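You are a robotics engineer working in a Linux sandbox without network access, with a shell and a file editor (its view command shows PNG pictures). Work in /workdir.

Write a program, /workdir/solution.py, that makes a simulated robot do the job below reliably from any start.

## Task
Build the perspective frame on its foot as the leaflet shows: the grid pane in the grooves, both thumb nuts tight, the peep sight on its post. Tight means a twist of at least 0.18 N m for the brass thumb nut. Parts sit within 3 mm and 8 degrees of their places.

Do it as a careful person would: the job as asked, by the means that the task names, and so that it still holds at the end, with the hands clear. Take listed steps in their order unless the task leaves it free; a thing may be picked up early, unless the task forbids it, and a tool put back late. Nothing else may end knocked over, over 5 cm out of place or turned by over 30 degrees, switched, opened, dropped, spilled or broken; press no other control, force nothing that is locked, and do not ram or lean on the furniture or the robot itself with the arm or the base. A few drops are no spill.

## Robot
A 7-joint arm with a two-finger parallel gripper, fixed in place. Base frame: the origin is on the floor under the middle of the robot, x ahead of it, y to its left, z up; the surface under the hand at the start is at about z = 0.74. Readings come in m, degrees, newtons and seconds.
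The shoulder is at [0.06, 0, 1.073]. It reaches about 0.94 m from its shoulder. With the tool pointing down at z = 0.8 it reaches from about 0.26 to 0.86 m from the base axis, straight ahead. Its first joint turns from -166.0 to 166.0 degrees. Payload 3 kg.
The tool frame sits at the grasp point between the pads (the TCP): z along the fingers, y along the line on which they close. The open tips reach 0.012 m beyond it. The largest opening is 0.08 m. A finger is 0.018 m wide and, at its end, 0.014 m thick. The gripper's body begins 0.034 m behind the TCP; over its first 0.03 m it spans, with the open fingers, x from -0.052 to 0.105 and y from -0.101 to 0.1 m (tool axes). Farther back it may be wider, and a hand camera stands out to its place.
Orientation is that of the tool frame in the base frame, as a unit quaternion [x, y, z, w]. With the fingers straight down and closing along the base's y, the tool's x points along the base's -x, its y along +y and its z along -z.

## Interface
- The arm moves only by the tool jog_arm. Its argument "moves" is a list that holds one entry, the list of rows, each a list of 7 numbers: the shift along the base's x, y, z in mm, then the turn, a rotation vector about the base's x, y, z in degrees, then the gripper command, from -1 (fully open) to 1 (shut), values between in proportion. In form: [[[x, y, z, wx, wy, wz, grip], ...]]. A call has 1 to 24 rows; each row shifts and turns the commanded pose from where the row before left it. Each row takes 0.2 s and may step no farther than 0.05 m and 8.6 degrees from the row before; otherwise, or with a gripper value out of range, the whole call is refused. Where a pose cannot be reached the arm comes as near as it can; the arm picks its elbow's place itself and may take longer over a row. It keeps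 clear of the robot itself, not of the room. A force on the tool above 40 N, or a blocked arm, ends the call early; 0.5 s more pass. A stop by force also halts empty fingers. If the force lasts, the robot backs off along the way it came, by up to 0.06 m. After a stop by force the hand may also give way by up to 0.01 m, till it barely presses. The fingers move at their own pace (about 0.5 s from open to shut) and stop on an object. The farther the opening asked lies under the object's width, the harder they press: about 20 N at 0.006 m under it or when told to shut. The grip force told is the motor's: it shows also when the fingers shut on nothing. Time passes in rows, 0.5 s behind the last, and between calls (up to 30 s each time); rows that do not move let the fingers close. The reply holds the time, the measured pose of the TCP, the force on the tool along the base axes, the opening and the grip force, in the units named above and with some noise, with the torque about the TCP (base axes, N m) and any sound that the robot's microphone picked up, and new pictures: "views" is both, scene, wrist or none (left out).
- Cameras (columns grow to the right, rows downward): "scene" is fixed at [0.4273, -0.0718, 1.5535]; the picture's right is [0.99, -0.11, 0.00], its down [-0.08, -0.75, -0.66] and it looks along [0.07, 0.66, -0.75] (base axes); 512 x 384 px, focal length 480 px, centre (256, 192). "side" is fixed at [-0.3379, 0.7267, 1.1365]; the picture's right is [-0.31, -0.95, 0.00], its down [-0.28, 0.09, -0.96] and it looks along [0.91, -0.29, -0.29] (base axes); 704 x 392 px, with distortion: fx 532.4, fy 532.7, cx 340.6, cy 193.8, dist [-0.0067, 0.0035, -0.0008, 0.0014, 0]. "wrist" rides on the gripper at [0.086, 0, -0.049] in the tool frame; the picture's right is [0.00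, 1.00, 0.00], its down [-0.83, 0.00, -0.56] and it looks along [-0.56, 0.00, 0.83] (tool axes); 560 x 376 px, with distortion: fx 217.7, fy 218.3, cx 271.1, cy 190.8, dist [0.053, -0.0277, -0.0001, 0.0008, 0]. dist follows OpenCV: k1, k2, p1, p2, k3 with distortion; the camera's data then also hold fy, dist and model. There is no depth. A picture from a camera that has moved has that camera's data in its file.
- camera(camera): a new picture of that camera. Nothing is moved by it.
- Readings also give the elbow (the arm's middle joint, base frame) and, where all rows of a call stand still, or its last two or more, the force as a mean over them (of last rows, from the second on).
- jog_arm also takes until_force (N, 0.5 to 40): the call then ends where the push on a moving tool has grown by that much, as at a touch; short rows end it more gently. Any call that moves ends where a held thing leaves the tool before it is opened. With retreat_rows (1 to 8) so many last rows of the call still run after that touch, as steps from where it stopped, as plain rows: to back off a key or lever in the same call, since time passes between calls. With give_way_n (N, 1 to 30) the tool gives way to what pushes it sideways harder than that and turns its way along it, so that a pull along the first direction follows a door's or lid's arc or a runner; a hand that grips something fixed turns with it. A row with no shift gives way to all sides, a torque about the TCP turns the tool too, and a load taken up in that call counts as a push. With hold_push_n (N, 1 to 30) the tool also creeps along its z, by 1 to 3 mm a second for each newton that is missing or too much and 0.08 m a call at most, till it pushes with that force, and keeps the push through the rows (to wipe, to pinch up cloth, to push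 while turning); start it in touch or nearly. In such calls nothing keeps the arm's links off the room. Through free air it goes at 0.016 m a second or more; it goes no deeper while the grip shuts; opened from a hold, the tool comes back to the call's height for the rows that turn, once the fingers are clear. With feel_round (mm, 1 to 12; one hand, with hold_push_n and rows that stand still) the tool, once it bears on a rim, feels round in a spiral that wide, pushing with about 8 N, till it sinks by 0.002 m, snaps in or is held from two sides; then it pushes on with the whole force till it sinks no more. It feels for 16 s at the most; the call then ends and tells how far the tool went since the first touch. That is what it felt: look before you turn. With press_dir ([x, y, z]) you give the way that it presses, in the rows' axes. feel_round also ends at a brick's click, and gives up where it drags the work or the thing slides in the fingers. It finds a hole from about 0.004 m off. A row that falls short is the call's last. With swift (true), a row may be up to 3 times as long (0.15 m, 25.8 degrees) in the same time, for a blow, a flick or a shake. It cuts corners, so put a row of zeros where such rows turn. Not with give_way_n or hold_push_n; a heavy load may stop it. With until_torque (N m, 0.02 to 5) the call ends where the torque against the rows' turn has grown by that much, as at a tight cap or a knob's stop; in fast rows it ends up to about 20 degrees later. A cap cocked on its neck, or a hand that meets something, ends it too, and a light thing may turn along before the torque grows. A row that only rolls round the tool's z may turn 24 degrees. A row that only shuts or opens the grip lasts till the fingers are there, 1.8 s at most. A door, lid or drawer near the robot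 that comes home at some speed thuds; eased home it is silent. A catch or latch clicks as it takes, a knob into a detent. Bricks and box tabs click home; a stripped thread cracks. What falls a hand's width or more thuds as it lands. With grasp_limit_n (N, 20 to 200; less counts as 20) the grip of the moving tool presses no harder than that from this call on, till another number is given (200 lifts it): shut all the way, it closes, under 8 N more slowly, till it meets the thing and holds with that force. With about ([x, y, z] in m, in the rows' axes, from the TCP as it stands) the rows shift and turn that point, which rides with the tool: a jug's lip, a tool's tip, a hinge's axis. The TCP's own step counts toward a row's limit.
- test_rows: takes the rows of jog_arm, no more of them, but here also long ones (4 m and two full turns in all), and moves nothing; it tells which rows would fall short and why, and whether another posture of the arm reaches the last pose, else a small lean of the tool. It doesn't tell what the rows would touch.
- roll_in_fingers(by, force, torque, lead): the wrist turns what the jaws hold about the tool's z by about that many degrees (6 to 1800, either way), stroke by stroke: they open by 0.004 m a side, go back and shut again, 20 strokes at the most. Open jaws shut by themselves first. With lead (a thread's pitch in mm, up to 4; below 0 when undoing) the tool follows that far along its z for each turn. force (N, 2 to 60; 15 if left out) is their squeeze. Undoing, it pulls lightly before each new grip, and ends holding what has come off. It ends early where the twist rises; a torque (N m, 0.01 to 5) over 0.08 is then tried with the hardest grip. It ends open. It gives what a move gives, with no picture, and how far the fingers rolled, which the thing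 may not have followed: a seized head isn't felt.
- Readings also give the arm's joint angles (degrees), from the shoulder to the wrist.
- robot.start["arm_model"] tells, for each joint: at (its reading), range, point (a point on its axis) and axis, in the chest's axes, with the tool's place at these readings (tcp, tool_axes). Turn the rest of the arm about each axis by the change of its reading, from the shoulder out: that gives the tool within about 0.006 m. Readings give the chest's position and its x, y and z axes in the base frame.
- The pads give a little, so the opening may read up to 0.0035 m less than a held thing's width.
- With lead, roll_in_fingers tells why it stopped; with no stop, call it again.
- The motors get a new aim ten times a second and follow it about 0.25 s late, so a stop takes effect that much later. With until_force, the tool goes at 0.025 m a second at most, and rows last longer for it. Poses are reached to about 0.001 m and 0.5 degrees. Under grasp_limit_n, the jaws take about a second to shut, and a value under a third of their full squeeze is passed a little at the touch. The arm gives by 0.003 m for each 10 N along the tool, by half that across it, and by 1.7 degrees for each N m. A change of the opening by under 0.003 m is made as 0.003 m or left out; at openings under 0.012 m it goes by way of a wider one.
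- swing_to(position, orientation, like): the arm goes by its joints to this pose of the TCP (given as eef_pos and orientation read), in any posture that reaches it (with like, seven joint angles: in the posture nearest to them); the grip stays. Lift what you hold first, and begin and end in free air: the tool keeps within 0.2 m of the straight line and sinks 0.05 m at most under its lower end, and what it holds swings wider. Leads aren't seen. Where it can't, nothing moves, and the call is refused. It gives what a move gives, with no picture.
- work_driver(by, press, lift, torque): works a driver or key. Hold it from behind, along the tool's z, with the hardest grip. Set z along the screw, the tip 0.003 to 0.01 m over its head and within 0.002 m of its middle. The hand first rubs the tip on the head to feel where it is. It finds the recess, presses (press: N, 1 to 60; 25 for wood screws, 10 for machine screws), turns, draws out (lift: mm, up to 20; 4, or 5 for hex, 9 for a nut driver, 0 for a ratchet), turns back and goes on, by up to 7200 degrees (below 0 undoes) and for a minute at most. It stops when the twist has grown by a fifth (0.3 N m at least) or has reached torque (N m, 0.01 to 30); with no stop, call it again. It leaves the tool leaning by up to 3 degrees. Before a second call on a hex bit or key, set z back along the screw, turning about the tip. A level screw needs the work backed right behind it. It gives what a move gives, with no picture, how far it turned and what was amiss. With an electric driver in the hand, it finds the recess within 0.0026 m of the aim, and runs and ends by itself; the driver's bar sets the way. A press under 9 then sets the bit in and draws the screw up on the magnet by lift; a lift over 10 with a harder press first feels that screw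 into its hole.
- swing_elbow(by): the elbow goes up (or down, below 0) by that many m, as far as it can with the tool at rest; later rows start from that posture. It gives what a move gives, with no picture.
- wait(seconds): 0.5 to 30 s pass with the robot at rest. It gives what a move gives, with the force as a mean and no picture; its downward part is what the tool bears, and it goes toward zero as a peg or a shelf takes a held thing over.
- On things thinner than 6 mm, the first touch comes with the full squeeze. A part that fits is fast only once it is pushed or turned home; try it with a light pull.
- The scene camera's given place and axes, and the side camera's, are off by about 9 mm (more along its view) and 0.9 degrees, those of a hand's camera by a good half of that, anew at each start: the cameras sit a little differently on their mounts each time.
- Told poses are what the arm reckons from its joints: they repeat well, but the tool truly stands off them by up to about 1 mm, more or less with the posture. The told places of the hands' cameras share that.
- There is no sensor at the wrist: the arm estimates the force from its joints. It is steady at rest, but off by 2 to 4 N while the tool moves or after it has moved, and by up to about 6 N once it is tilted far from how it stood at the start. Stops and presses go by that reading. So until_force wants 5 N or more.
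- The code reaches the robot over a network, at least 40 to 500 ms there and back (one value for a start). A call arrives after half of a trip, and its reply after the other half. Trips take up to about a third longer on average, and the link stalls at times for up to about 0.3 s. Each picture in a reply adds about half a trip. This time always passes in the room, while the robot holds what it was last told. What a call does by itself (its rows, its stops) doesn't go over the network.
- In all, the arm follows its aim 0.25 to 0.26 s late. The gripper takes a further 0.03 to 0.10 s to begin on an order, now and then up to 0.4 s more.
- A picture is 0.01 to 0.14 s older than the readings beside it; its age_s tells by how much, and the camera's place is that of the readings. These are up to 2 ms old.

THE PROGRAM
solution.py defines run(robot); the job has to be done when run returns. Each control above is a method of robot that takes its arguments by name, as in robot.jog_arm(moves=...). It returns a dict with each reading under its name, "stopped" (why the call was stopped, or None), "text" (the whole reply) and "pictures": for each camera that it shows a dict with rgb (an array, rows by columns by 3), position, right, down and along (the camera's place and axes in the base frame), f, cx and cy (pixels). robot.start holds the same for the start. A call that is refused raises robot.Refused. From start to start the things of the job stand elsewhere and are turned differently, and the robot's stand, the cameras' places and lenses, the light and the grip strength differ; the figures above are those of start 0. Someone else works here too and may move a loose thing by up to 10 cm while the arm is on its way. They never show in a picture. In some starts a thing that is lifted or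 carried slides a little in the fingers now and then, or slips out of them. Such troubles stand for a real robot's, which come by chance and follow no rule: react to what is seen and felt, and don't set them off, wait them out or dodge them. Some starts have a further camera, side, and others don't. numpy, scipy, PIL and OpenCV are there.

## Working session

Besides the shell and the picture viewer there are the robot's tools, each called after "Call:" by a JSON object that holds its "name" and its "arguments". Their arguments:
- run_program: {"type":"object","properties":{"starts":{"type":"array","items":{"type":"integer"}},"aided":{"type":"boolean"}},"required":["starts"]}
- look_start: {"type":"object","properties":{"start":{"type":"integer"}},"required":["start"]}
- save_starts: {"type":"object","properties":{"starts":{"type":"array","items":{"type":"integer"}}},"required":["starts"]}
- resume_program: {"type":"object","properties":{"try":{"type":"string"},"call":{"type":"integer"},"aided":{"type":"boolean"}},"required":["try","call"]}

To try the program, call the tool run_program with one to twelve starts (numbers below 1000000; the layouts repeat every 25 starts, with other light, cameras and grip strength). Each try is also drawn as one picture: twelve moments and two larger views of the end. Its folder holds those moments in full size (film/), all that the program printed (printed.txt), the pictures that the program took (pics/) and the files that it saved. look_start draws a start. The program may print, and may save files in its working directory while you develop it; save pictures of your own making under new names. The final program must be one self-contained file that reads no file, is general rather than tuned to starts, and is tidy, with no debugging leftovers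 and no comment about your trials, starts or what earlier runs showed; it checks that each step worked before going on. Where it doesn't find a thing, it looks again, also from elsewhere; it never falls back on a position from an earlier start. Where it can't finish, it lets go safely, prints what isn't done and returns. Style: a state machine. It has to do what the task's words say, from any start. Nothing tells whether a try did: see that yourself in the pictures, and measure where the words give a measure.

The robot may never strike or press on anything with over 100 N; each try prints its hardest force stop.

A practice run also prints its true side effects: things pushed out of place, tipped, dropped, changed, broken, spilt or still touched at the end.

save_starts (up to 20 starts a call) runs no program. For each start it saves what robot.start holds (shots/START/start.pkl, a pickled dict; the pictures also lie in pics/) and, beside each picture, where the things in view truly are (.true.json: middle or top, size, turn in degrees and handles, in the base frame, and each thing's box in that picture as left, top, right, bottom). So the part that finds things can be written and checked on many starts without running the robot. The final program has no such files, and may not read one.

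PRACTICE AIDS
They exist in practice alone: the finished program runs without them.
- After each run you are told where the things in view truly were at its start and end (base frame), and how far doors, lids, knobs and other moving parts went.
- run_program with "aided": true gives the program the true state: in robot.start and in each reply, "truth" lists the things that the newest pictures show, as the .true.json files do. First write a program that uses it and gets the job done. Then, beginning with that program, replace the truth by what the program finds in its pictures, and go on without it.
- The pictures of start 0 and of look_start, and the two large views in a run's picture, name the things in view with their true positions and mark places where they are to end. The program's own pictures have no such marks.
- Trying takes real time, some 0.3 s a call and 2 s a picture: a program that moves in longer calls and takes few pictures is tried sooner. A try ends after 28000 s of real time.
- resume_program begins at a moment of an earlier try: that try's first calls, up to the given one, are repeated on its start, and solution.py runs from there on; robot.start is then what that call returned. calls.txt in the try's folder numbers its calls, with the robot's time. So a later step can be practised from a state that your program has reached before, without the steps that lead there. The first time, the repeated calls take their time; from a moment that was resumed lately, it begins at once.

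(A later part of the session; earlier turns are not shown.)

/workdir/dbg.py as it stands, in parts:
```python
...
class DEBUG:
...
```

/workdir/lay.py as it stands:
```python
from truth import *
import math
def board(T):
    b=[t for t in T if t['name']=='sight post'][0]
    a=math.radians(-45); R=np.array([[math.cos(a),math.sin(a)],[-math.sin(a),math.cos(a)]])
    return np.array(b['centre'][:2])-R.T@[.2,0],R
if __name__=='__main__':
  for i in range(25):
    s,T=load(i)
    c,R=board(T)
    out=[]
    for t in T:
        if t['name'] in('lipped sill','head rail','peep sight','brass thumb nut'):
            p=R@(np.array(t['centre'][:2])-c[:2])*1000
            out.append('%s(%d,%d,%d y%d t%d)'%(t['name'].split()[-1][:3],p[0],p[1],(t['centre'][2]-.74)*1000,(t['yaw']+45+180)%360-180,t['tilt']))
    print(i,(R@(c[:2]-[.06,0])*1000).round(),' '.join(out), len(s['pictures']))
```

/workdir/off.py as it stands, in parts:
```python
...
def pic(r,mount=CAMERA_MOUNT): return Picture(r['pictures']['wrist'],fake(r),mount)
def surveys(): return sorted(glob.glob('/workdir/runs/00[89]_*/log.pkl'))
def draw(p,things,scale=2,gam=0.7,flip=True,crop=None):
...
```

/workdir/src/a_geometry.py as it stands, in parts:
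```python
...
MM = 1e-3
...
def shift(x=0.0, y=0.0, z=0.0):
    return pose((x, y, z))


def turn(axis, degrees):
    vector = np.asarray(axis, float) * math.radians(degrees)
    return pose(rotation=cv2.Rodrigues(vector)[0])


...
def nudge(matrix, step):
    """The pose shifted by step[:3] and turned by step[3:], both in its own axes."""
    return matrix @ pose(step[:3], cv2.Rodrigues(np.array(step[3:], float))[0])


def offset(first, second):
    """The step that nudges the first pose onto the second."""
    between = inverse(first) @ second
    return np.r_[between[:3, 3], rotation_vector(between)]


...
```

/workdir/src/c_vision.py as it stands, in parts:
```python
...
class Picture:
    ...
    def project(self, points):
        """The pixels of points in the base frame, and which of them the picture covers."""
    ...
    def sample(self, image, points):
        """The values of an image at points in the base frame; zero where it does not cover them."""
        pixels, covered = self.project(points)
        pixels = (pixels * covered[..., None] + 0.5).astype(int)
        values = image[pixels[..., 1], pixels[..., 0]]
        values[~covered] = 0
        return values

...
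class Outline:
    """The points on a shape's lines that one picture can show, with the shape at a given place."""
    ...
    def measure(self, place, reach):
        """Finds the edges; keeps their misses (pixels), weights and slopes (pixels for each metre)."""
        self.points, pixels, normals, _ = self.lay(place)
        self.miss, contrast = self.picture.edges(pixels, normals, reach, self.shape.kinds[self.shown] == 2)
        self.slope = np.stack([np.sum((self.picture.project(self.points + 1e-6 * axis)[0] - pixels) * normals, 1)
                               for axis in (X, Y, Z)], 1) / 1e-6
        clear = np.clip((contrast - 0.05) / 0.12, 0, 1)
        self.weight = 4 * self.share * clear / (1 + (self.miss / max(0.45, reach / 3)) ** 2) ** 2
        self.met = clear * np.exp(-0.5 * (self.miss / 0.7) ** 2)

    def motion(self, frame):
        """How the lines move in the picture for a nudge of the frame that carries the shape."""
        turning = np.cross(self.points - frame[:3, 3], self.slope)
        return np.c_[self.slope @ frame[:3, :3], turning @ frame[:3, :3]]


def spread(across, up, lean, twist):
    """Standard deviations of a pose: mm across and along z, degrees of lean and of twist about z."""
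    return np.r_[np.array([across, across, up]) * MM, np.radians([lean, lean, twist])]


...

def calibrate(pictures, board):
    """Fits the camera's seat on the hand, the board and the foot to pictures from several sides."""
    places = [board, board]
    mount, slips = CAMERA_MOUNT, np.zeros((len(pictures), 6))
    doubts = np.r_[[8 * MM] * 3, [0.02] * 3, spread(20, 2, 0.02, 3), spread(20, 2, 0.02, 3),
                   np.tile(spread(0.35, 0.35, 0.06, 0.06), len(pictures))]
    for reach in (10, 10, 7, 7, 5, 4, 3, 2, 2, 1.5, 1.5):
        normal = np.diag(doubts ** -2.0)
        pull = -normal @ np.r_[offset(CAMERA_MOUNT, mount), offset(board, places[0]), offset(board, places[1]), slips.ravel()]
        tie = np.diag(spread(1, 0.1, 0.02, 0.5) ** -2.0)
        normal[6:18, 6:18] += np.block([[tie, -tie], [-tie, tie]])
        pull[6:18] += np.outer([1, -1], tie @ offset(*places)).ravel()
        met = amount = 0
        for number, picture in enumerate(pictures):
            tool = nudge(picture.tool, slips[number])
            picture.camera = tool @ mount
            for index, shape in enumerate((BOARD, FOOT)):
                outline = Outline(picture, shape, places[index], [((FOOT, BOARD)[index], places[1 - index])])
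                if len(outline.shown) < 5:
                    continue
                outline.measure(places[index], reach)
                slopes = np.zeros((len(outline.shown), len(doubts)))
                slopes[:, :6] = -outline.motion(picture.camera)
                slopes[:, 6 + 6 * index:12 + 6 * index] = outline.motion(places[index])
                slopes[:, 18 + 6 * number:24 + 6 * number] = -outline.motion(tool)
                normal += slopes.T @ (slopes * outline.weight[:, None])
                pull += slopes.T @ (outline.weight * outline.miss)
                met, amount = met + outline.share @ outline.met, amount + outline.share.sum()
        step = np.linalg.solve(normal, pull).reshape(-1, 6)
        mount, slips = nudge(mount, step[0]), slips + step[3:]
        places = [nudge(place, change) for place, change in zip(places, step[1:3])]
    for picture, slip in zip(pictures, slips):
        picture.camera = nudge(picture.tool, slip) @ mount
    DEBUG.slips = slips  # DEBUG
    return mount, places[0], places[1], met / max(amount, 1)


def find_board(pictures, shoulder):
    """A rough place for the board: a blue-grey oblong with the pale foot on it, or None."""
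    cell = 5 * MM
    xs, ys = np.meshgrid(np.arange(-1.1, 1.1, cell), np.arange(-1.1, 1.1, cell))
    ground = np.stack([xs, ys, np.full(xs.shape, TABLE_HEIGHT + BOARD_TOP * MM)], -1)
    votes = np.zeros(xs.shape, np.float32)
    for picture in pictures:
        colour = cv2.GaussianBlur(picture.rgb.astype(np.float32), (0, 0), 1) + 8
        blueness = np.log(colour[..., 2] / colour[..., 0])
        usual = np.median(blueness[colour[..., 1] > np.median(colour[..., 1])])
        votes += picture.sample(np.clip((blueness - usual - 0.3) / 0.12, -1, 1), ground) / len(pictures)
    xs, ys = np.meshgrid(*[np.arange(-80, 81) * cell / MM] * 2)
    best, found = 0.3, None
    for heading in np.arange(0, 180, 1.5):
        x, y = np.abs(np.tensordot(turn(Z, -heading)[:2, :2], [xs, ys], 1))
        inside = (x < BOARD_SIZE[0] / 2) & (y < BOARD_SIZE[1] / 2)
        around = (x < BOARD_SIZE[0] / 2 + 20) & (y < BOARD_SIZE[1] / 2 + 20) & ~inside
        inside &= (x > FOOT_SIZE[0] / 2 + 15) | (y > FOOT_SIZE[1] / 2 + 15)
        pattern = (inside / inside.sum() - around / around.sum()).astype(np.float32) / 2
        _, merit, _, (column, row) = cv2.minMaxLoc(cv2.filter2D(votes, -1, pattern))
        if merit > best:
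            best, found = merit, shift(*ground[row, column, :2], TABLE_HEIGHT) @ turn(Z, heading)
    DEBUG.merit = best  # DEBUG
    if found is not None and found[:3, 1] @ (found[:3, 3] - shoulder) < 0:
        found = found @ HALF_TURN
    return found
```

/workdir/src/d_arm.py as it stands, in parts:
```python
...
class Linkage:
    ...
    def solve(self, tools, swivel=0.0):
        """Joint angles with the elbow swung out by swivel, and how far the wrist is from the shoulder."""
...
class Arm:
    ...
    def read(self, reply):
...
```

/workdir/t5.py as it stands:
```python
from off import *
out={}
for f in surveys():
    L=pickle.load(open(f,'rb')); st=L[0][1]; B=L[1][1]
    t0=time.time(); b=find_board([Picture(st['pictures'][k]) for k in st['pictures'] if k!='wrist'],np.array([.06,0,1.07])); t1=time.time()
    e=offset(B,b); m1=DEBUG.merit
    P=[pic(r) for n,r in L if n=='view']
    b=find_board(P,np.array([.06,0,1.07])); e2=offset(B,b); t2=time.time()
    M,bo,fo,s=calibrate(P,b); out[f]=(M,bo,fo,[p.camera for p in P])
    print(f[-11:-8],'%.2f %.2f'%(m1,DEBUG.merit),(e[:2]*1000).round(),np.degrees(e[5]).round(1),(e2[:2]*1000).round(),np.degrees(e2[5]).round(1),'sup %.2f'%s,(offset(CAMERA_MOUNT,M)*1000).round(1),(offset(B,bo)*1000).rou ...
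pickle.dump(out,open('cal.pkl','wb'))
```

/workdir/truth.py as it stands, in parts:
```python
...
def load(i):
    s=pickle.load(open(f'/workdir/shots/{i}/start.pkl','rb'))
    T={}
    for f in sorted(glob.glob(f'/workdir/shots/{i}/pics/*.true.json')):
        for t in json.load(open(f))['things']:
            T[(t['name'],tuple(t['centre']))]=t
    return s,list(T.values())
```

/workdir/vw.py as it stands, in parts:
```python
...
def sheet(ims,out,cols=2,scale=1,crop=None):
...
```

View /workdir/start0/pics/000_scene.png

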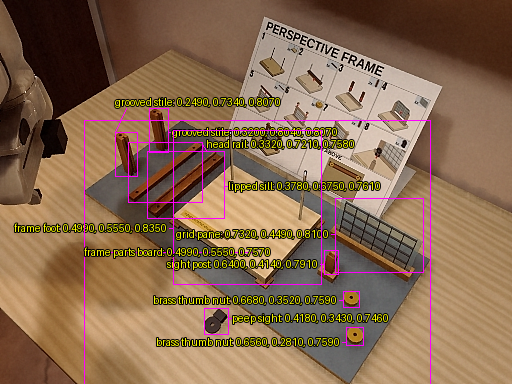

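```bash
cd /workdir && python lay.py && cat vw.py truth.py && ls runs && python -c "
from truth import *
s,T=load(0)
for t in T: print(t)
print(s.keys())
"
```

```text
0 [-83. 703.] sil(-169,0,21 y90 t0) rai(-234,0,18 y90 t0) sig(93,-207,6 y178 t99) nut(263,-24,19 y-157 t0) nut(305,-82,19 y-166 t0) 3
1 [-83. 703.] sil(-181,10,21 y-103 t0) rai(-350,-125,6 y-90 t0) sig(332,18,34 y-23 t0) nut(232,-96,19 y67 t0) nut(349,-115,13 y21 t55) 3
2 [-83. 703.] sil(-169,0,21 y90 t0) rai(-167,-166,14 y-174 t23) sig(256,-185,6 y-22 t99) nut(178,-124,19 y-82 t0) nut(267,47,19 y-75 t0) 3
3 [ 18. 703.] sil(-170,0,21 y90 t0) rai(-235,0,18 y90 t0) sig(115,-141,34 y13 t0) nut(349,-99,10 y-123 t32) nut(173,-80,19 y-2 t3) 3
4 [-32. 753.] sil(-188,-41,21 y-84 t0) rai(-248,-21,18 y90 t0) sig(331,-35,34 y-47 t0) nut(316,-89,19 y2 t0) nut(54,-152,19 y-107 t0) 3
5 [-83. 703.] sil(-169,0,21 y90 t0) rai(-178,-168,9 y-180 t90) sig(264,-113,34 y-67 t0) nut(121,-143,19 y82 t0) nut(348,-110,13 y-32 t54) 3
6 [ 18. 703.] sil(-170,0,21 y90 t0) rai(-235,0,18 y90 t0) sig(325,-87,34 y-40 t0) nut(313,-39,19 y-130 t0) nut(103,-131,19 y23 t0) 3
7 [-132.  703.] sil(-170,0,21 y90 t0) rai(-246,28,18 y102 t0) sig(245,-132,34 y-39 t0) nut(318,-110,19 y-21 t0) nut(186,-170,13 y-5 t90) 3
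8 [ 18. 703.] sil(-170,0,21 y90 t0) rai(-245,158,18 y88 t6) sig(169,-101,34 y90 t0) nut(58,-140,19 y4 t0) nut(231,-147,19 y125 t0) 3
9 [-132.  703.] sil(-170,0,21 y90 t0) rai(-249,70,18 y-91 t0) sig(261,-142,34 y-9 t0) nut(94,-164,12 y169 t47) nut(249,16,19 y136 t0) 3
10 [117. 702.] sil(-169,0,21 y90 t0) rai(-234,0,18 y90 t0) sig(175,-135,34 y-18 t0) nut(351,-73,9 y111 t27) nut(203,-72,19 y101 t0) 3
11 [-83. 703.] sil(-169,0,21 y90 t0) rai(-193,-168,14 y-170 t17) sig(248,-2,34 y-100 t0) nut(202,-146,19 y-140 t0) nut(88,-164,12 y-155 t49) 3
12 [ 18. 703.] sil(-170,0,21 y90 t0) rai(-231,-128,18 y88 t0) sig(175,-184,6 y-1 t99) nut(104,-125,19 y104 t0) nut(247,-164,10 y-146 t32) 3
13 [-32. 702.] sil(-169,0,21 y90 t0) rai(-231,-35,18 y-87 t0) sig(238,-135,34 y-47 t0) nut(175,-168,9 y-134 t22) nut(354,-15,8 y-3 t12) 3
14 [-83. 752.] sil(-169,0,21 y90 t0) rai(-244,-150,18 y102 t0) sig(297,4,34 y101 t0) nut(334,-110,19 y-112 t0) nut(228,-117,19 y125 t0) 3
15 [ 18. 703.] sil(-186,-40,21 y-113 t0) rai(-323,101,18 y3 t0) sig(106,-131,34 y9 t0) nut(257,-49,19 y141 t0) nut(229,42,19 y136 t0) 3
16 [-83. 703.] sil(-169,33,21 y77 t0) rai(-234,0,18 y90 t0) sig(57,-142,34 y-117 t0) nut(349,35,12 y138 t46) nut(272,-101,19 y-73 t0) 3
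17 [117. 702.] sil(-169,0,21 y90 t0) rai(-234,0,18 y90 t0) sig(286,-32,34 y75 t0) nut(238,-38,19 y126 t0) nut(168,-77,19 y40 t0) 3
18 [-132.  703.] sil(-170,0,21 y90 t0) rai(-235,0,18 y90 t0) sig(248,43,34 y-30 t0) nut(249,-154,19 y-139 t0) nut(330,-21,19 y-139 t0) 3
19 [-32. 702.] sil(-169,0,21 y90 t0) rai(-234,0,18 y90 t0) sig(114,-153,34 y-80 t0) nut(290,49,19 y85 t0) nut(329,-64,19 y-177 t0) 3
20 [-32. 702.] sil(-169,0,21 y90 t0) rai(-253,9,18 y-87 t0) sig(128,-143,34 y150 t0) nut(248,-55,19 y-127 t0) nut(347,-115,13 y-90 t56) 3
21 [-83. 703.] sil(-169,0,21 y90 t0) rai(-249,-89,18 y-99 t0) sig(77,-190,14 y102 t80) nut(372,-5,7 y-18 t180) nut(349,-64,12 y-63 t50) 3
22 [-83. 703.] sil(-169,0,21 y90 t0) rai(-234,0,18 y90 t0) sig(123,-209,6 y-6 t99) nut(275,-164,10 y-59 t31) nut(296,-48,19 y-108 t0) 3
23 [ 18. 703.] sil(-170,0,21 y90 t0) rai(-235,0,18 y90 t0) sig(156,-103,34 y30 t0) nut(236,132,19 y125 t0) nut(306,23,19 y-139 t0) 3
24 [-32. 702.] sil(-169,0,21 y90 t0) rai(-241,45,18 y87 t0) sig(220,-126,34 y29 t0) nut(298,-45,19 y-166 t0) nut(311,-98,19 y71 t0) 3
import sys,pickle,numpy as np
from PIL import Image
def sheet(ims,out,cols=2,scale=1,crop=None):
    ims=[Image.fromarray(i) if isinstance(i,np.ndarray) else i for i in ims]
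    if crop: ims=[i.crop(crop) for i in ims]
    ims=[i.resize((int(i.width*scale),int(i.height*scale)),Image.BICUBIC) for i in ims]
    w=max(i.width for i in ims);h=max(i.height for i in ims)
    W=Image.new('RGB',(w*cols,h*((len(ims)+cols-1)//cols)))
    for k,i in enumerate(ims): W.paste(i,((k%cols)*w,(k//cols)*h))
    W.save(out)
import json,pickle,glob,numpy as np
def load(i):
    s=pickle.load(open(f'/workdir/shots/{i}/start.pkl','rb'))
    T={}
    for f in sorted(glob.glob(f'/workdir/shots/{i}/pics/*.true.json')):
        for t in json.load(open(f))['things']:
            T[(t['name'],tuple(t['centre']))]=t
    return s,list(T.values())
003_start26
005_start0
006_start0
007_start0
008_start100
008_start101
008_start102
008_start103
008_start104
008_start105
008_start106
008_start107
008_start108
008_start109
008_start110
008_start111
009_start112
009_start113
009_start114
009_start115
009_start116
009_start118
009_start119
009_start120
009_start121
009_start122
009_start123
009_start124
{'name': 'lipped sill', 'centre': [0.378, 0.675, 0.761], 'size': [0.216, 0.027, 0.018], 'yaw': 45.0, 'tilt': 0, 'foot_top_z': [0.752, 0.77], 'box': [343, 176, 417, 251]}
{'name': 'head rail', 'centre': [0.332, 0.721, 0.758], 'size': [0.216, 0.018, 0.012], 'yaw': 45.0, 'tilt': 0, 'foot_top_z': [0.752, 0.764], 'box': [379, 153, 446, 232]}
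{'name': 'grooved stile', 'centre': [0.249, 0.734, 0.807], 'size': [0.023, 0.018, 0.11], 'yaw': -45.0, 'tilt': 0, 'foot_top_z': [0.752, 0.862], 'box': [432, 145, 512, 201]}
{'name': 'grooved stile', 'centre': [0.32, 0.804, 0.807], 'size': [0.023, 0.018, 0.11], 'yaw': -45.0, 'tilt': 0, 'foot_top_z': [0.752, 0.862], 'box': [455, 184, 531, 241]}
{'name': 'grid pane', 'centre': [0.732, 0.449, 0.81], 'size': [0.163, 0.004, 0.109], 'yaw': -45.0, 'tilt': 0, 'foot_top_z': [0.756, 0.865], 'box': [242, 303, 290, 365]}
{'name': 'sight post', 'centre': [0.64, 0.414, 0.791], 'size': [0.018, 0.01, 0.071], 'yaw': -45.0, 'tilt': 0, 'foot_top_z': [0.756, 0.827], 'box': [247, 293, 256, 320]}
{'name': 'peep sight', 'centre': [0.418, 0.343, 0.746], 'size': [0.03, 0.014, 0.044], 'yaw': 133.0, 'tilt': 99, 'foot_top_z': [0.736, 0.756], 'box': [204, 216, 226, 236]}
{'name': 'brass thumb nut', 'centre': [0.668, 0.352, 0.759], 'size': [0.028, 0.027, 0.014], 'yaw': 158.0, 'tilt': 0, 'foot_top_z': [0.752, 0.766], 'box': [223, 294, 235, 303]}
{'name': 'brass thumb nut', 'centre': [0.656, 0.281, 0.759], 'size': [0.028, 0.027, 0.014], 'yaw': 149.0, 'tilt': 0, 'foot_top_z': [0.752, 0.766], 'box': [196, 291, 208, 301]}
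{'name': 'frame foot', 'centre': [0.499, 0.555, 0.835], 'size': [0.24, 0.19, 0.166], 'yaw': -45.0, 'tilt': 0, 'foot_top_z': [0.752, 0.918], 'box': [244, 202, 387, 363]}
{'name': 'frame parts board', 'centre': [0.499, 0.555, 0.757], 'size': [0.68, 0.31, 0.034], 'yaw': -45.0, 'tilt': 0, 'foot_top_z': [0.74, 0.774], 'box': [185, 83, 501, 326]}
dict_keys(['stopped', 'text', 'time_s', 'eef_pos', 'orientation', 'ft_force', 'ft_torque', 'opening', 'grip_force', 'joint angles', 'elbow', 'chest position', 'chest axes', 'pictures', 'arm_model'])
```

```bash
cd /workdir && python - <<'E'
s=open('src/c_vision.py').read()
old=s[s.index('    votes = np.zeros(xs.shape, np.float32)'):s.index('    xs, ys = np.meshgrid(*[np.arange(-80, 81)')]
new='''    votes, voters = np.zeros((2, *xs.shape), np.float32)
    for picture in pictures:
        colour = cv2.GaussianBlur(picture.rgb.astype(np.float32), (0, 0), 1) + 8
        blueness = np.log(colour[..., 2] / colour[..., 0])
        usual = np.percentile(blueness[colour[..., 1] > np.median(colour[..., 1])], 35)
        votes += picture.sample(np.clip((blueness - usual - 0.22) / 0.12, -1, 1), ground)
        voters += picture.project(ground)[1]
    votes /= np.maximum(voters, 1)
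'''
s=s.replace(old,new)
open('src/c_vision.py','w').write(s)
E
python t5.py
```

```text
100 0.37 0.46 [ 8. -6.] -0.0 [ 1. -6.] 1.5 sup 0.84 [-4.1  4.  -4.6 -3.3 -0.3  0.9] [ 0.1 -0.2 -0.7 -0.6] [-0.06 -0.37 -0.1 ] [0.22 0.17 0.16 0.96 0.75 0.72] 0.9 1.1 0.7
101 0.42 0.50 [1. 8.] 1.5 [1. 1.] -0.0 sup 0.89 [ 5.9 -3.1  0.1 -1.3 -2.3 -4.6] [-0.2 -0.5 -0.5  0.9] [-0.04 -0.2  -0.34] [0.16 0.2  0.23 0.73 0.82 0.48] 0.9 1.0 0.8
102 0.44 0.52 [-20.  -6.] -0.0 [-2. -3.] -0.0 sup 0.84 [-5.9  3.   0.3 -1.3  7.1 -2.6] [ 0.4 -0.2 -0.5 -1. ] [-0.05 -0.24 -0.34] [0.17 0.19 0.22 0.66 0.65 0.58] 0.9 1.1 0.7
103 0.36 0.45 [18.  4.] -1.5 [-0. -6.] -0.0 sup 0.66 [ -5.9   0.3   0.8 -12.    8.9  -1.2] [ 0.8 -2.5 -2.9  1.1] [-0.26 -0.19 -0.85] [1.14 1.19 0.85 2.1  1.75 1.18] 0.9 1.0 0.7
104 0.39 0.41 [ 1. -0.] -1.5 [ 4. -4.] -0.0 sup 0.83 [-1.2  1.6  0.8 -2.4  7.8  3.4] [ 0.4 -0.5  0.2 -0.7] [ 0.11 -0.36 -0.84] [1.09 0.4  0.23 0.7  1.13 1.21] 0.9 1.0 0.7
105 0.46 0.50 [  8. -28.] -1.5 [-2. -3.] -0.0 sup 0.87 [-2.5  1.6  0.5 -1.8  3.7  1.3] [ 0.5  0.3 -0.6 -1.6] [ 0.13 -0.38  0.3 ] [0.13 0.08 0.23 0.5  0.58 0.34] 0.8 1.0 0.6
106 0.49 0.46 [-7.  8.] -0.0 [-0.  1.] -0.0 sup 0.88 [-0.2 -0.6 -6.6  1.   5.1 -3.3] [-0.6  0.4 -0.4 -0.3] [ 0.11 -0.32 -0.09] [0.14 0.09 0.21 0.61 0.51 0.4 ] 0.8 1.0 0.7
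107 0.42 0.48 [ 26. -17.] -0.0 [1. 1.] -0.0 sup 0.68 [ 2.8 -2.  -3.   9.  -0.7 -1.5] [ 0.8  0.6 -9.  -7.1] [-1.66 -0.43 -0.46] [1.11 0.8  0.54 1.2  1.08 1.58] 0.9 1.1 0.7
108 0.33 0.45 [-39. -10.] 1.5 [ 3. -3.] -0.0 sup 0.84 [ 2.4  2.9 -1.4  2.6 -1.4  0.6] [ 0.8 -0.   0.3 -0.8] [ 0.07 -0.32 -0.64] [1.09 0.43 0.21 0.97 1.04 1.3 ] 0.9 1.0 0.7
109 0.35 0.49 [ 15. -70.] 1.5 [ 5. -3.] -0.0 sup 0.84 [ 0.7  2.4  0.1  3.5 -4.8  7.9] [ 1.6 -0.7 -0.3 -2.8] [-0.17 -0.13 -0.25] [0.56 0.25 0.29 1.07 0.98 0.71] 0.9 1.1 0.7
110 0.38 0.32 [ 3. -9.] -0.0 [-1.  1.] -0.0 sup 0.87 [-1.2 -4.6  1.9  0.2  3.2  0.5] [-0.4  0.8  0.3 -0.4] [ 0.11 -0.26  0.08] [0.19 0.13 0.19 0.83 0.76 0.31] 0.9 1.0 0.7
111 0.46 0.48 [-2. 11.] -0.0 [-2. -3.] -0.0 sup 0.79 [ -4.   -0.7  -5.6  -1.2   5.3 -12.2] [ 0.4 -0.3 -3.8 -0.8] [-0.27 -0.12  0.37] [0.63 0.26 0.35 0.46 0.51 0.52] 0.8 1.1 0.7
112 0.37 0.53 [ 10. -38.] -0.0 [-4. -3.] -0.0 sup 0.90 [-0.4  2.2 -0.3  1.6 -2.3 -2.6] [-1.6  0.1 -0.1  0.3] [ 0.26 -0.2  -0.  ] [0.2  0.15 0.28 0.48 0.9  0.29] 0.9 1.0 0.7
113 0.54 0.46 [4. 5.] -0.0 [1. 1.] -0.0 sup 0.87 [-3.2 -3.2  1.7  0.   1.1 -0. ] [ 1.1  0.3 -0.4 -1.3] [-0.19 -0.14  0.07] [0.13 0.14 0.19 0.69 0.58 0.34] 0.9 1.1 0.7
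114 0.51 0.49 [ -9. -10.] -0.0 [1. 1.] -0.0 sup 0.89 [-2.5  1.8  4.3  7.7  4.2  0.9] [-0.4  1.  -0.8 -0.2] [ 0.23 -0.3  -0.37] [0.18 0.19 0.25 0.72 0.82 0.35] 0.9 1.0 0.7
115 0.54 0.48 [-0. -6.] -0.0 [ 3. -3.] -1.5 sup 0.85 [ 4.3  1.3  1.   0.6  3.2 -1.8] [-0.1 -0.5 -0.5 -1. ] [ 0.1  -0.18 -0.31] [0.32 0.12 0.22 0.71 0.75 0.7 ] 0.9 1.0 0.7
116 0.36 0.43 [19.  4.] -0.0 [ 1. -6.] -0.0 sup 0.71 [  3.   -4.7  -3.2  -1.6  -8.  -10.1] [ 0.5 -1.1 -9.1 -4.4] [-0.17 -0.2  -0.58] [1.43 0.76 0.37 0.84 1.68 1.93] 0.8 1.0 0.7
118 0.41 0.45 [ -2. -31.] -0.0 [-2. -3.] 1.5 sup 0.87 [-0.  -2.7  0.  -3.2 -2.9  4.5] [-0.6  0.1 -0.8 -0.3] [ 0.04 -0.31  0.13] [0.1  0.13 0.21 0.33 0.63 0.37] 0.8 1.0 0.6
119 0.32 0.37 [ -6. -55.] -0.0 [8. 1.] -1.5 sup 0.52 [ 4.   1.3 -1.7 -6.1  8.8  6.3] [ 5.   2.5 -0.1 -5.1] [-1.12 -0.57 -1.59] [0.71 0.77 0.74 1.74 1.6  1.25] 0.8 1.0 0.7
120 0.41 0.43 [-1053.  -423.] -1.5 [-3. -2.] -0.0 sup 0.85 [ 0.4  0.2  0.7 -1.  -5.1 -5. ] [-0.1  0.7  0.2 -1.2] [ 0.14 -0.28 -0.07] [0.21 0.12 0.25 0.37 0.53 0.4 ] 0.9 1.0 0.7
121 0.44 0.45 [ 12. -10.] -1.5 [-2. -3.] -0.0 sup 0.83 [ 1.6 -0.4 -2.2  3.5 -9.1 -3. ] [ 0.5  0.4 -1.  -1.4] [ 0.08 -0.38 -0.45] [0.15 0.15 0.22 0.33 0.77 0.36] 0.9 1.1 0.7
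122 0.44 0.38 [ 12. -10.] -0.0 [-6.  1.] 1.5 sup 0.60 [-5.3 -4.   3.   8.2  3.5  0.8] [-2.4  0.1 -6.   5.7] [-1.04 -0.32 -0.48] [1.22 0.59 0.51 1.7  1.91 1.41] 0.9 1.1 0.7
123 0.44 0.43 [-7.  1.] -0.0 [-4. -3.] -0.0 sup 0.82 [  0.2  -0.6   3.   -6.   -1.6 -11. ] [-1.   0.1  0.4 -0.4] [ 0.13 -0.29 -0.05] [0.27 0.14 0.21 0.69 0.85 0.44] 0.9 1.0 0.7
124 0.39 0.47 [-6.  1.] -1.5 [1. 1.] -0.0 sup 0.90 [-0.5  0.4 -6.7 -2.7  9.2  6.8] [-1.6  1.4  0.3  1.9] [ 0.11 -0.29 -0.02] [0.16 0.14 0.19 0.5  0.46 0.39] 0.9 1.0 0.7
```

```bash
cd /workdir && python - <<'E'
s=open('src/c_vision.py').read()
old=s[s.index('def find_board('):]
new='''def find_board(pictures, shoulder):
    """A rough place for the board, a blue-grey oblong with the pale foot in its middle, or None."""
    cell = 5 * MM
    xs, ys = np.meshgrid(np.arange(-1.1, 1.1, cell), np.arange(-1.1, 1.1, cell))
    levels = np.stack([np.stack([xs, ys, np.full(xs.shape, TABLE_HEIGHT + top * MM)], -1) for top in (BOARD_TOP, FOOT_TOP)])
    votes, voters = np.zeros((2, *levels.shape[:3]), np.float32)
    for picture in pictures:
        colour = cv2.GaussianBlur(picture.rgb.astype(np.float32), (0, 0), 1) + 8
        blueness = np.log(colour[..., 2] / colour[..., 0])
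        usual = np.percentile(blueness[colour[..., 1] > np.median(colour[..., 1])], 35)
        votes += picture.sample(np.clip((blueness - usual - 0.22) / 0.12, -1, 1), levels)
        voters += picture.project(levels)[1]
    votes /= np.maximum(voters, 1)
    xs, ys = np.meshgrid(*[np.arange(-80, 81) * cell / MM] * 2)
    best, found = 0.3, None
    for heading in np.arange(0, 180, 1.5):
        x, y = np.abs(np.tensordot(turn(Z, -heading)[:2, :2], [xs, ys], 1))
        board, around, foot, beside = ((x < length / 2 + more) & (y < depth / 2 + more)
                                       for length, depth in (BOARD_SIZE, FOOT_SIZE) for more in (0, 20))
        blue, pale = board & ~beside, around & ~board
        patterns = (blue / blue.sum() - 0.5 * pale / pale.sum(), -0.5 * foot / foot.sum())
        match = sum(cv2.filter2D(vote, -1, pattern.astype(np.float32) / 2) for vote, pattern in zip(votes, patterns))
        _, merit, _, (column, row) = cv2.minMaxLoc(match)
        if merit > best:
            best, found = merit, shift(*levels[0, row, column, :2], TABLE_HEIGHT) @ turn(Z, heading)
    DEBUG.merit = best  # DEBUG
    if found is not None and found[:3, 1] @ (found[:3, 3] - shoulder) < 0:
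        found = found @ HALF_TURN
    return found
'''
s=s.replace(old,new)
s=s.replace('''        self.weight = 4 * self.share * clear / (1 + (self.miss / max(0.45, reach / 3)) ** 2) ** 2
''','''        scatter = max(0.5, reach / 3)
        self.weight = self.share * clear / scatter ** 2 / (1 + (self.miss / scatter) ** 2) ** 2
''')
old=s[s.index('def calibrate('):s.index('def find_board(')]
new='''def calibrate(pictures, board):
    """Fits the camera's seat on the hand, the board and the foot to pictures from several sides.

    The hand's true pose is allowed to stand a little off the told one in each picture.
    """
    places = [board, board]
    mount, slips = CAMERA_MOUNT, np.zeros((len(pictures), 6))
    for reach in (14, 14, 10, 10, 7, 7, 5, 4, 3, 2, 2, 1.5, 1.5):
        fine = reach <= 3
        doubts = np.r_[[5 * MM] * 3, [0.01] * 3, np.tile(spread(20, 1 if fine else 0.2, 0.02, 3), 2),
                       np.tile(spread(0.3, 0.3, 0.05, 0.05) * (1 if fine else 0.05), len(pictures))]
        normal = np.diag(doubts ** -2.0)
        pull = -normal @ np.r_[offset(CAMERA_MOUNT, mount), offset(board, places[0]), offset(board, places[1]), slips.ravel()]
        tie = np.diag((spread(1, 0.1, 0.02, 0.5) * (1 if fine else 0.05)) ** -2.0)
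        normal[6:18, 6:18] += np.block([[tie, -tie], [-tie, tie]])
        pull[6:18] += np.outer([1, -1], tie @ offset(*places)).ravel()
        met = amount = 0
        for number, picture in enumerate(pictures):
            tool = nudge(picture.tool, slips[number])
            picture.camera = tool @ mount
            for index, shape in enumerate((BOARD, FOOT)):
                outline = Outline(picture, shape, places[index], [((FOOT, BOARD)[index], places[1 - index])])
                if len(outline.shown) < 5:
                    continue
                outline.measure(places[index], reach)
                slopes = np.zeros((len(outline.shown), len(doubts)))
                slopes[:, :6] = -outline.motion(picture.camera)
                slopes[:, 6 + 6 * index:12 + 6 * index] = outline.motion(places[index])
                slopes[:, 18 + 6 * number:24 + 6 * number] = -outline.motion(tool)
                normal += slopes.T @ (slopes * outline.weight[:, None])
                pull += slopes.T @ (outline.weight * outline.miss)
                met, amount = met + outline.share @ outline.met, amount + outline.share.sum()
        step = np.linalg.solve(normal, pull).reshape(-1, 6)
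        mount, slips = nudge(mount, step[0]), slips + step[3:]
        places = [nudge(place, change) for place, change in zip(places, step[1:3])]
    for picture, slip in zip(pictures, slips):
        picture.camera = nudge(picture.tool, slip) @ mount
    DEBUG.slips = slips  # DEBUG
    return mount, places[0], places[1], met / max(amount, 1)


'''
s=s.replace(old,new)
open('src/c_vision.py','w').write(s)
s=open('t5.py').read()
s=s.replace("if k!='wrist'","if k=='scene'")
open('t5.py','w').write(s)
E
python t5.py
```

```text
100 0.63 0.50 [-9. -3.] -0.0 [-2. -3.] -0.0 sup 0.86 [-4.1  4.4 -4.8 -2.4 -0.3  1. ] [ 0.1 -0.1 -0.6 -0.9] [-0.11 -0.33  0.37] [0.13 0.15 0.15 0.79 0.5  0.5 ] 1.7 2.0 0.9
101 0.69 0.58 [-6.  8.] 1.5 [1. 1.] -0.0 sup 0.88 [ 5.9 -3.1  0.1 -1.3 -2.3 -4.5] [-0.2 -0.5 -0.4  0.8] [-0.01 -0.2  -0.37] [0.15 0.18 0.22 0.59 0.7  0.42] 1.7 2.2 0.9
102 0.65 0.57 [-27.  -6.] -0.0 [-2. -3.] -0.0 sup 0.84 [-5.9  3.1  0.3 -1.1  7.  -2.7] [ 0.4 -0.2 -0.5 -1. ] [-0.08 -0.24 -0.34] [0.14 0.16 0.2  0.56 0.53 0.48] 1.7 2.0 0.9
103 0.65 0.48 [-14.   8.] -1.5 [-0. -6.] -0.0 sup 0.88 [ -5.2   5.2   0.2 -10.6   7.9   0.3] [-0.1 -0.4 -0.2 -1. ] [-0.06 -0.22 -0.05] [0.12 0.11 0.2  0.64 0.75 0.36] 1.7 2.1 0.9
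104 0.61 0.49 [-3.  4.] -0.0 [ 1. -0.] -0.0 sup 0.86 [-1.1  2.   1.6 -2.5  7.6  3.5] [-0.3 -0.2 -0.3 -0.9] [ 0.14 -0.34 -0.2 ] [0.14 0.11 0.2  0.34 0.55 0.45] 1.7 2.2 0.9
105 0.64 0.57 [  8. -28.] -0.0 [-2. -3.] -0.0 sup 0.87 [-2.5  1.7  0.4 -1.6  3.6  1.2] [ 0.6  0.4 -0.5 -1.6] [ 0.09 -0.38  0.34] [0.1  0.07 0.21 0.44 0.49 0.29] 1.7 2.0 0.9
106 0.57 0.48 [-18.   4.] -0.0 [-0.  1.] -0.0 sup 0.88 [-0.1 -0.6 -6.6  1.   5.  -3.3] [-0.6  0.4 -0.4 -0.3] [ 0.1  -0.33 -0.03] [0.12 0.07 0.2  0.5  0.44 0.35] 1.7 2.1 0.9
107 0.66 0.52 [ 30. -13.] -0.0 [1. 1.] -0.0 sup 0.90 [  2.1  -1.7 -13.3   5.4   2.8  -6.9] [ 0.5  0.3 -0.3 -1.7] [-0.12 -0.26  0.35] [0.1  0.08 0.17 0.53 0.48 0.33] 1.6 2.0 0.9
108 0.54 0.52 [-39. -10.] -0.0 [-0.  1.] -0.0 sup 0.87 [ 2.5  3.3 -0.4  2.4 -1.6  0.8] [ 0.   0.3 -0.3 -0.9] [ 0.09 -0.3  -0.08] [0.15 0.12 0.18 0.55 0.61 0.3 ] 1.7 2.1 0.9
109 0.61 0.55 [12. 11.] -0.0 [ 5. -3.] -0.0 sup 0.86 [ 0.6  2.7  0.5  4.  -4.5  8. ] [ 1.4 -0.6 -0.6 -2.8] [-0.22 -0.1   0.3 ] [0.13 0.16 0.23 0.99 0.83 0.39] 1.7 2.0 0.9
110 0.60 0.45 [ -1. -13.] -1.5 [-1.  1.] -0.0 sup 0.87 [-1.2 -4.6  2.1  0.3  3.2  0.5] [-0.4  0.8  0.1 -0.3] [ 0.11 -0.25  0.08] [0.17 0.12 0.19 0.69 0.61 0.28] 1.7 2.2 0.9
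111 0.57 0.55 [-23.  11.] -0.0 [-2. -3.] -0.0 sup 0.87 [ -3.9   0.4  -8.9  -1.8   4.9 -12.4] [ 0.5 -0.2 -0.5 -1.2] [-0.09 -0.21  0.43] [0.12 0.15 0.21 0.54 0.44 0.25] 1.6 2.0 0.8
112 0.70 0.53 [10. 33.] -1.5 [-4. -3.] -0.0 sup 0.90 [-0.4  2.2 -0.3  1.7 -2.3 -2.7] [-1.6  0.1 -0.2  0.4] [ 0.24 -0.19  0.  ] [0.17 0.14 0.26 0.4  0.79 0.26] 1.7 2.0 0.8
113 0.68 0.53 [8. 8.] -0.0 [1. 1.] -0.0 sup 0.87 [-3.2 -3.3  1.8 -0.   1.1 -0.1] [ 1.1  0.3 -0.5 -1.3] [-0.21 -0.13  0.15] [0.11 0.13 0.17 0.57 0.47 0.29] 1.6 2.0 0.9
114 0.57 0.53 [ -9. -10.] -0.0 [-6.  1.] -0.0 sup 0.89 [-2.5  1.9  4.1  7.8  4.2  0.8] [-0.5  0.9 -0.6 -0.2] [ 0.22 -0.28 -0.33] [0.17 0.17 0.23 0.59 0.69 0.3 ] 1.7 2.0 0.8
115 0.67 0.52 [ 3. -3.] -0.0 [ 3. -3.] -1.5 sup 0.87 [ 4.3  1.5  1.2  1.1  3.4 -1.7] [-0.2 -0.5 -0.6 -0.9] [ 0.04 -0.16  0.07] [0.1  0.11 0.16 0.59 0.52 0.36] 1.7 2.1 0.9
116 0.56 0.49 [15.  8.] -0.0 [-2. -3.] -0.0 sup 0.86 [  2.6  -2.4 -11.6  -2.7  -6.1 -14.5] [ 0.4 -0.6 -0.8 -1.2] [-0.05 -0.14  0.22] [0.14 0.16 0.16 0.75 0.63 0.29] 1.6 2.1 0.9
118 0.60 0.53 [  1. -28.] -0.0 [1. 1.] -0.0 sup 0.87 [-0.  -2.5 -0.2 -3.2 -3.   4.4] [-0.6  0.1 -0.6 -0.2] [-0.03 -0.3   0.23] [0.09 0.12 0.19 0.3  0.5  0.3 ] 1.7 2.0 0.9
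119 0.46 0.43 [-35.  23.] -1.5 [4. 5.] -1.5 sup 0.89 [ 7.6  0.1 -3.8 -5.9 15.1  4. ] [-0.4 -0.  -0.5  0.3] [-0.18 -0.2   0.12] [0.11 0.26 0.18 0.82 0.68 0.38] 1.7 2.1 0.8
120 0.58 0.51 [ 11. -16.] -0.0 [-3. -2.] -0.0 sup 0.88 [ 0.4  0.1  0.9 -0.7 -5.1 -5.2] [-0.1  0.8 -0.1 -0.9] [ 0.15 -0.28  0.1 ] [0.17 0.1  0.24 0.28 0.62 0.39] 1.7 2.0 0.9
121 0.67 0.54 [15. -6.] -0.0 [1. 1.] -0.0 sup 0.83 [ 1.6 -0.3 -2.4  3.5 -9.1 -3.2] [ 0.5  0.4 -0.8 -1.2] [ 0.07 -0.38 -0.48] [0.14 0.12 0.2  0.29 0.65 0.32] 1.7 2.1 0.9
122 0.68 0.48 [-23.  -3.] -0.0 [-6.  1.] 1.5 sup 0.84 [-4.5 -5.4 -4.3  6.9 -1.4  5.8] [-0.1 -0.1 -0.4 -0.5] [ 0.12 -0.36 -0.39] [0.2  0.15 0.15 0.33 0.59 0.25] 1.7 2.0 0.9
123 0.45 0.46 [-32.  -3.] -0.0 [-0.  1.] -0.0 sup 0.86 [  0.2  -0.7   3.6  -5.2  -1.7 -11.7] [-1.   0.2 -0.3  0.1] [ 0.21 -0.31 -0.24] [0.12 0.08 0.2  0.45 0.67 0.32] 1.7 2.0 0.9
124 0.56 0.51 [ 4. 12.] -0.0 [1. 1.] -0.0 sup 0.90 [-0.5  0.3 -6.5 -2.7  9.2  6.7] [-1.6  1.4  0.1  1.8] [ 0.1  -0.29  0.05] [0.15 0.13 0.17 0.41 0.4  0.36] 1.7 2.1 0.9
```

```bash
cd /workdir && cat > t7.py <<'E'
from off import *
cal=pickle.load(open('cal.pkl','rb'))
def loadsurvey(n):
    f=[f for f in surveys() if f.endswith('start%d/log.pkl'%n)][0]
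    L=pickle.load(open(f,'rb')); M,bo,fo,cams=cal[f]
    P=[pic(r,M) for k,r in L if k=='view']
    for p,c in zip(P,cams): p.camera=c
    return L,P,bo,fo
if __name__=='__main__':
    L,P,bo,fo=loadsurvey(int(sys.argv[1]))
    sheet([draw(p,[],1,1) for p in P],'v/a.png',3)
E
python t7.py 121
```

```text
(no output)
```

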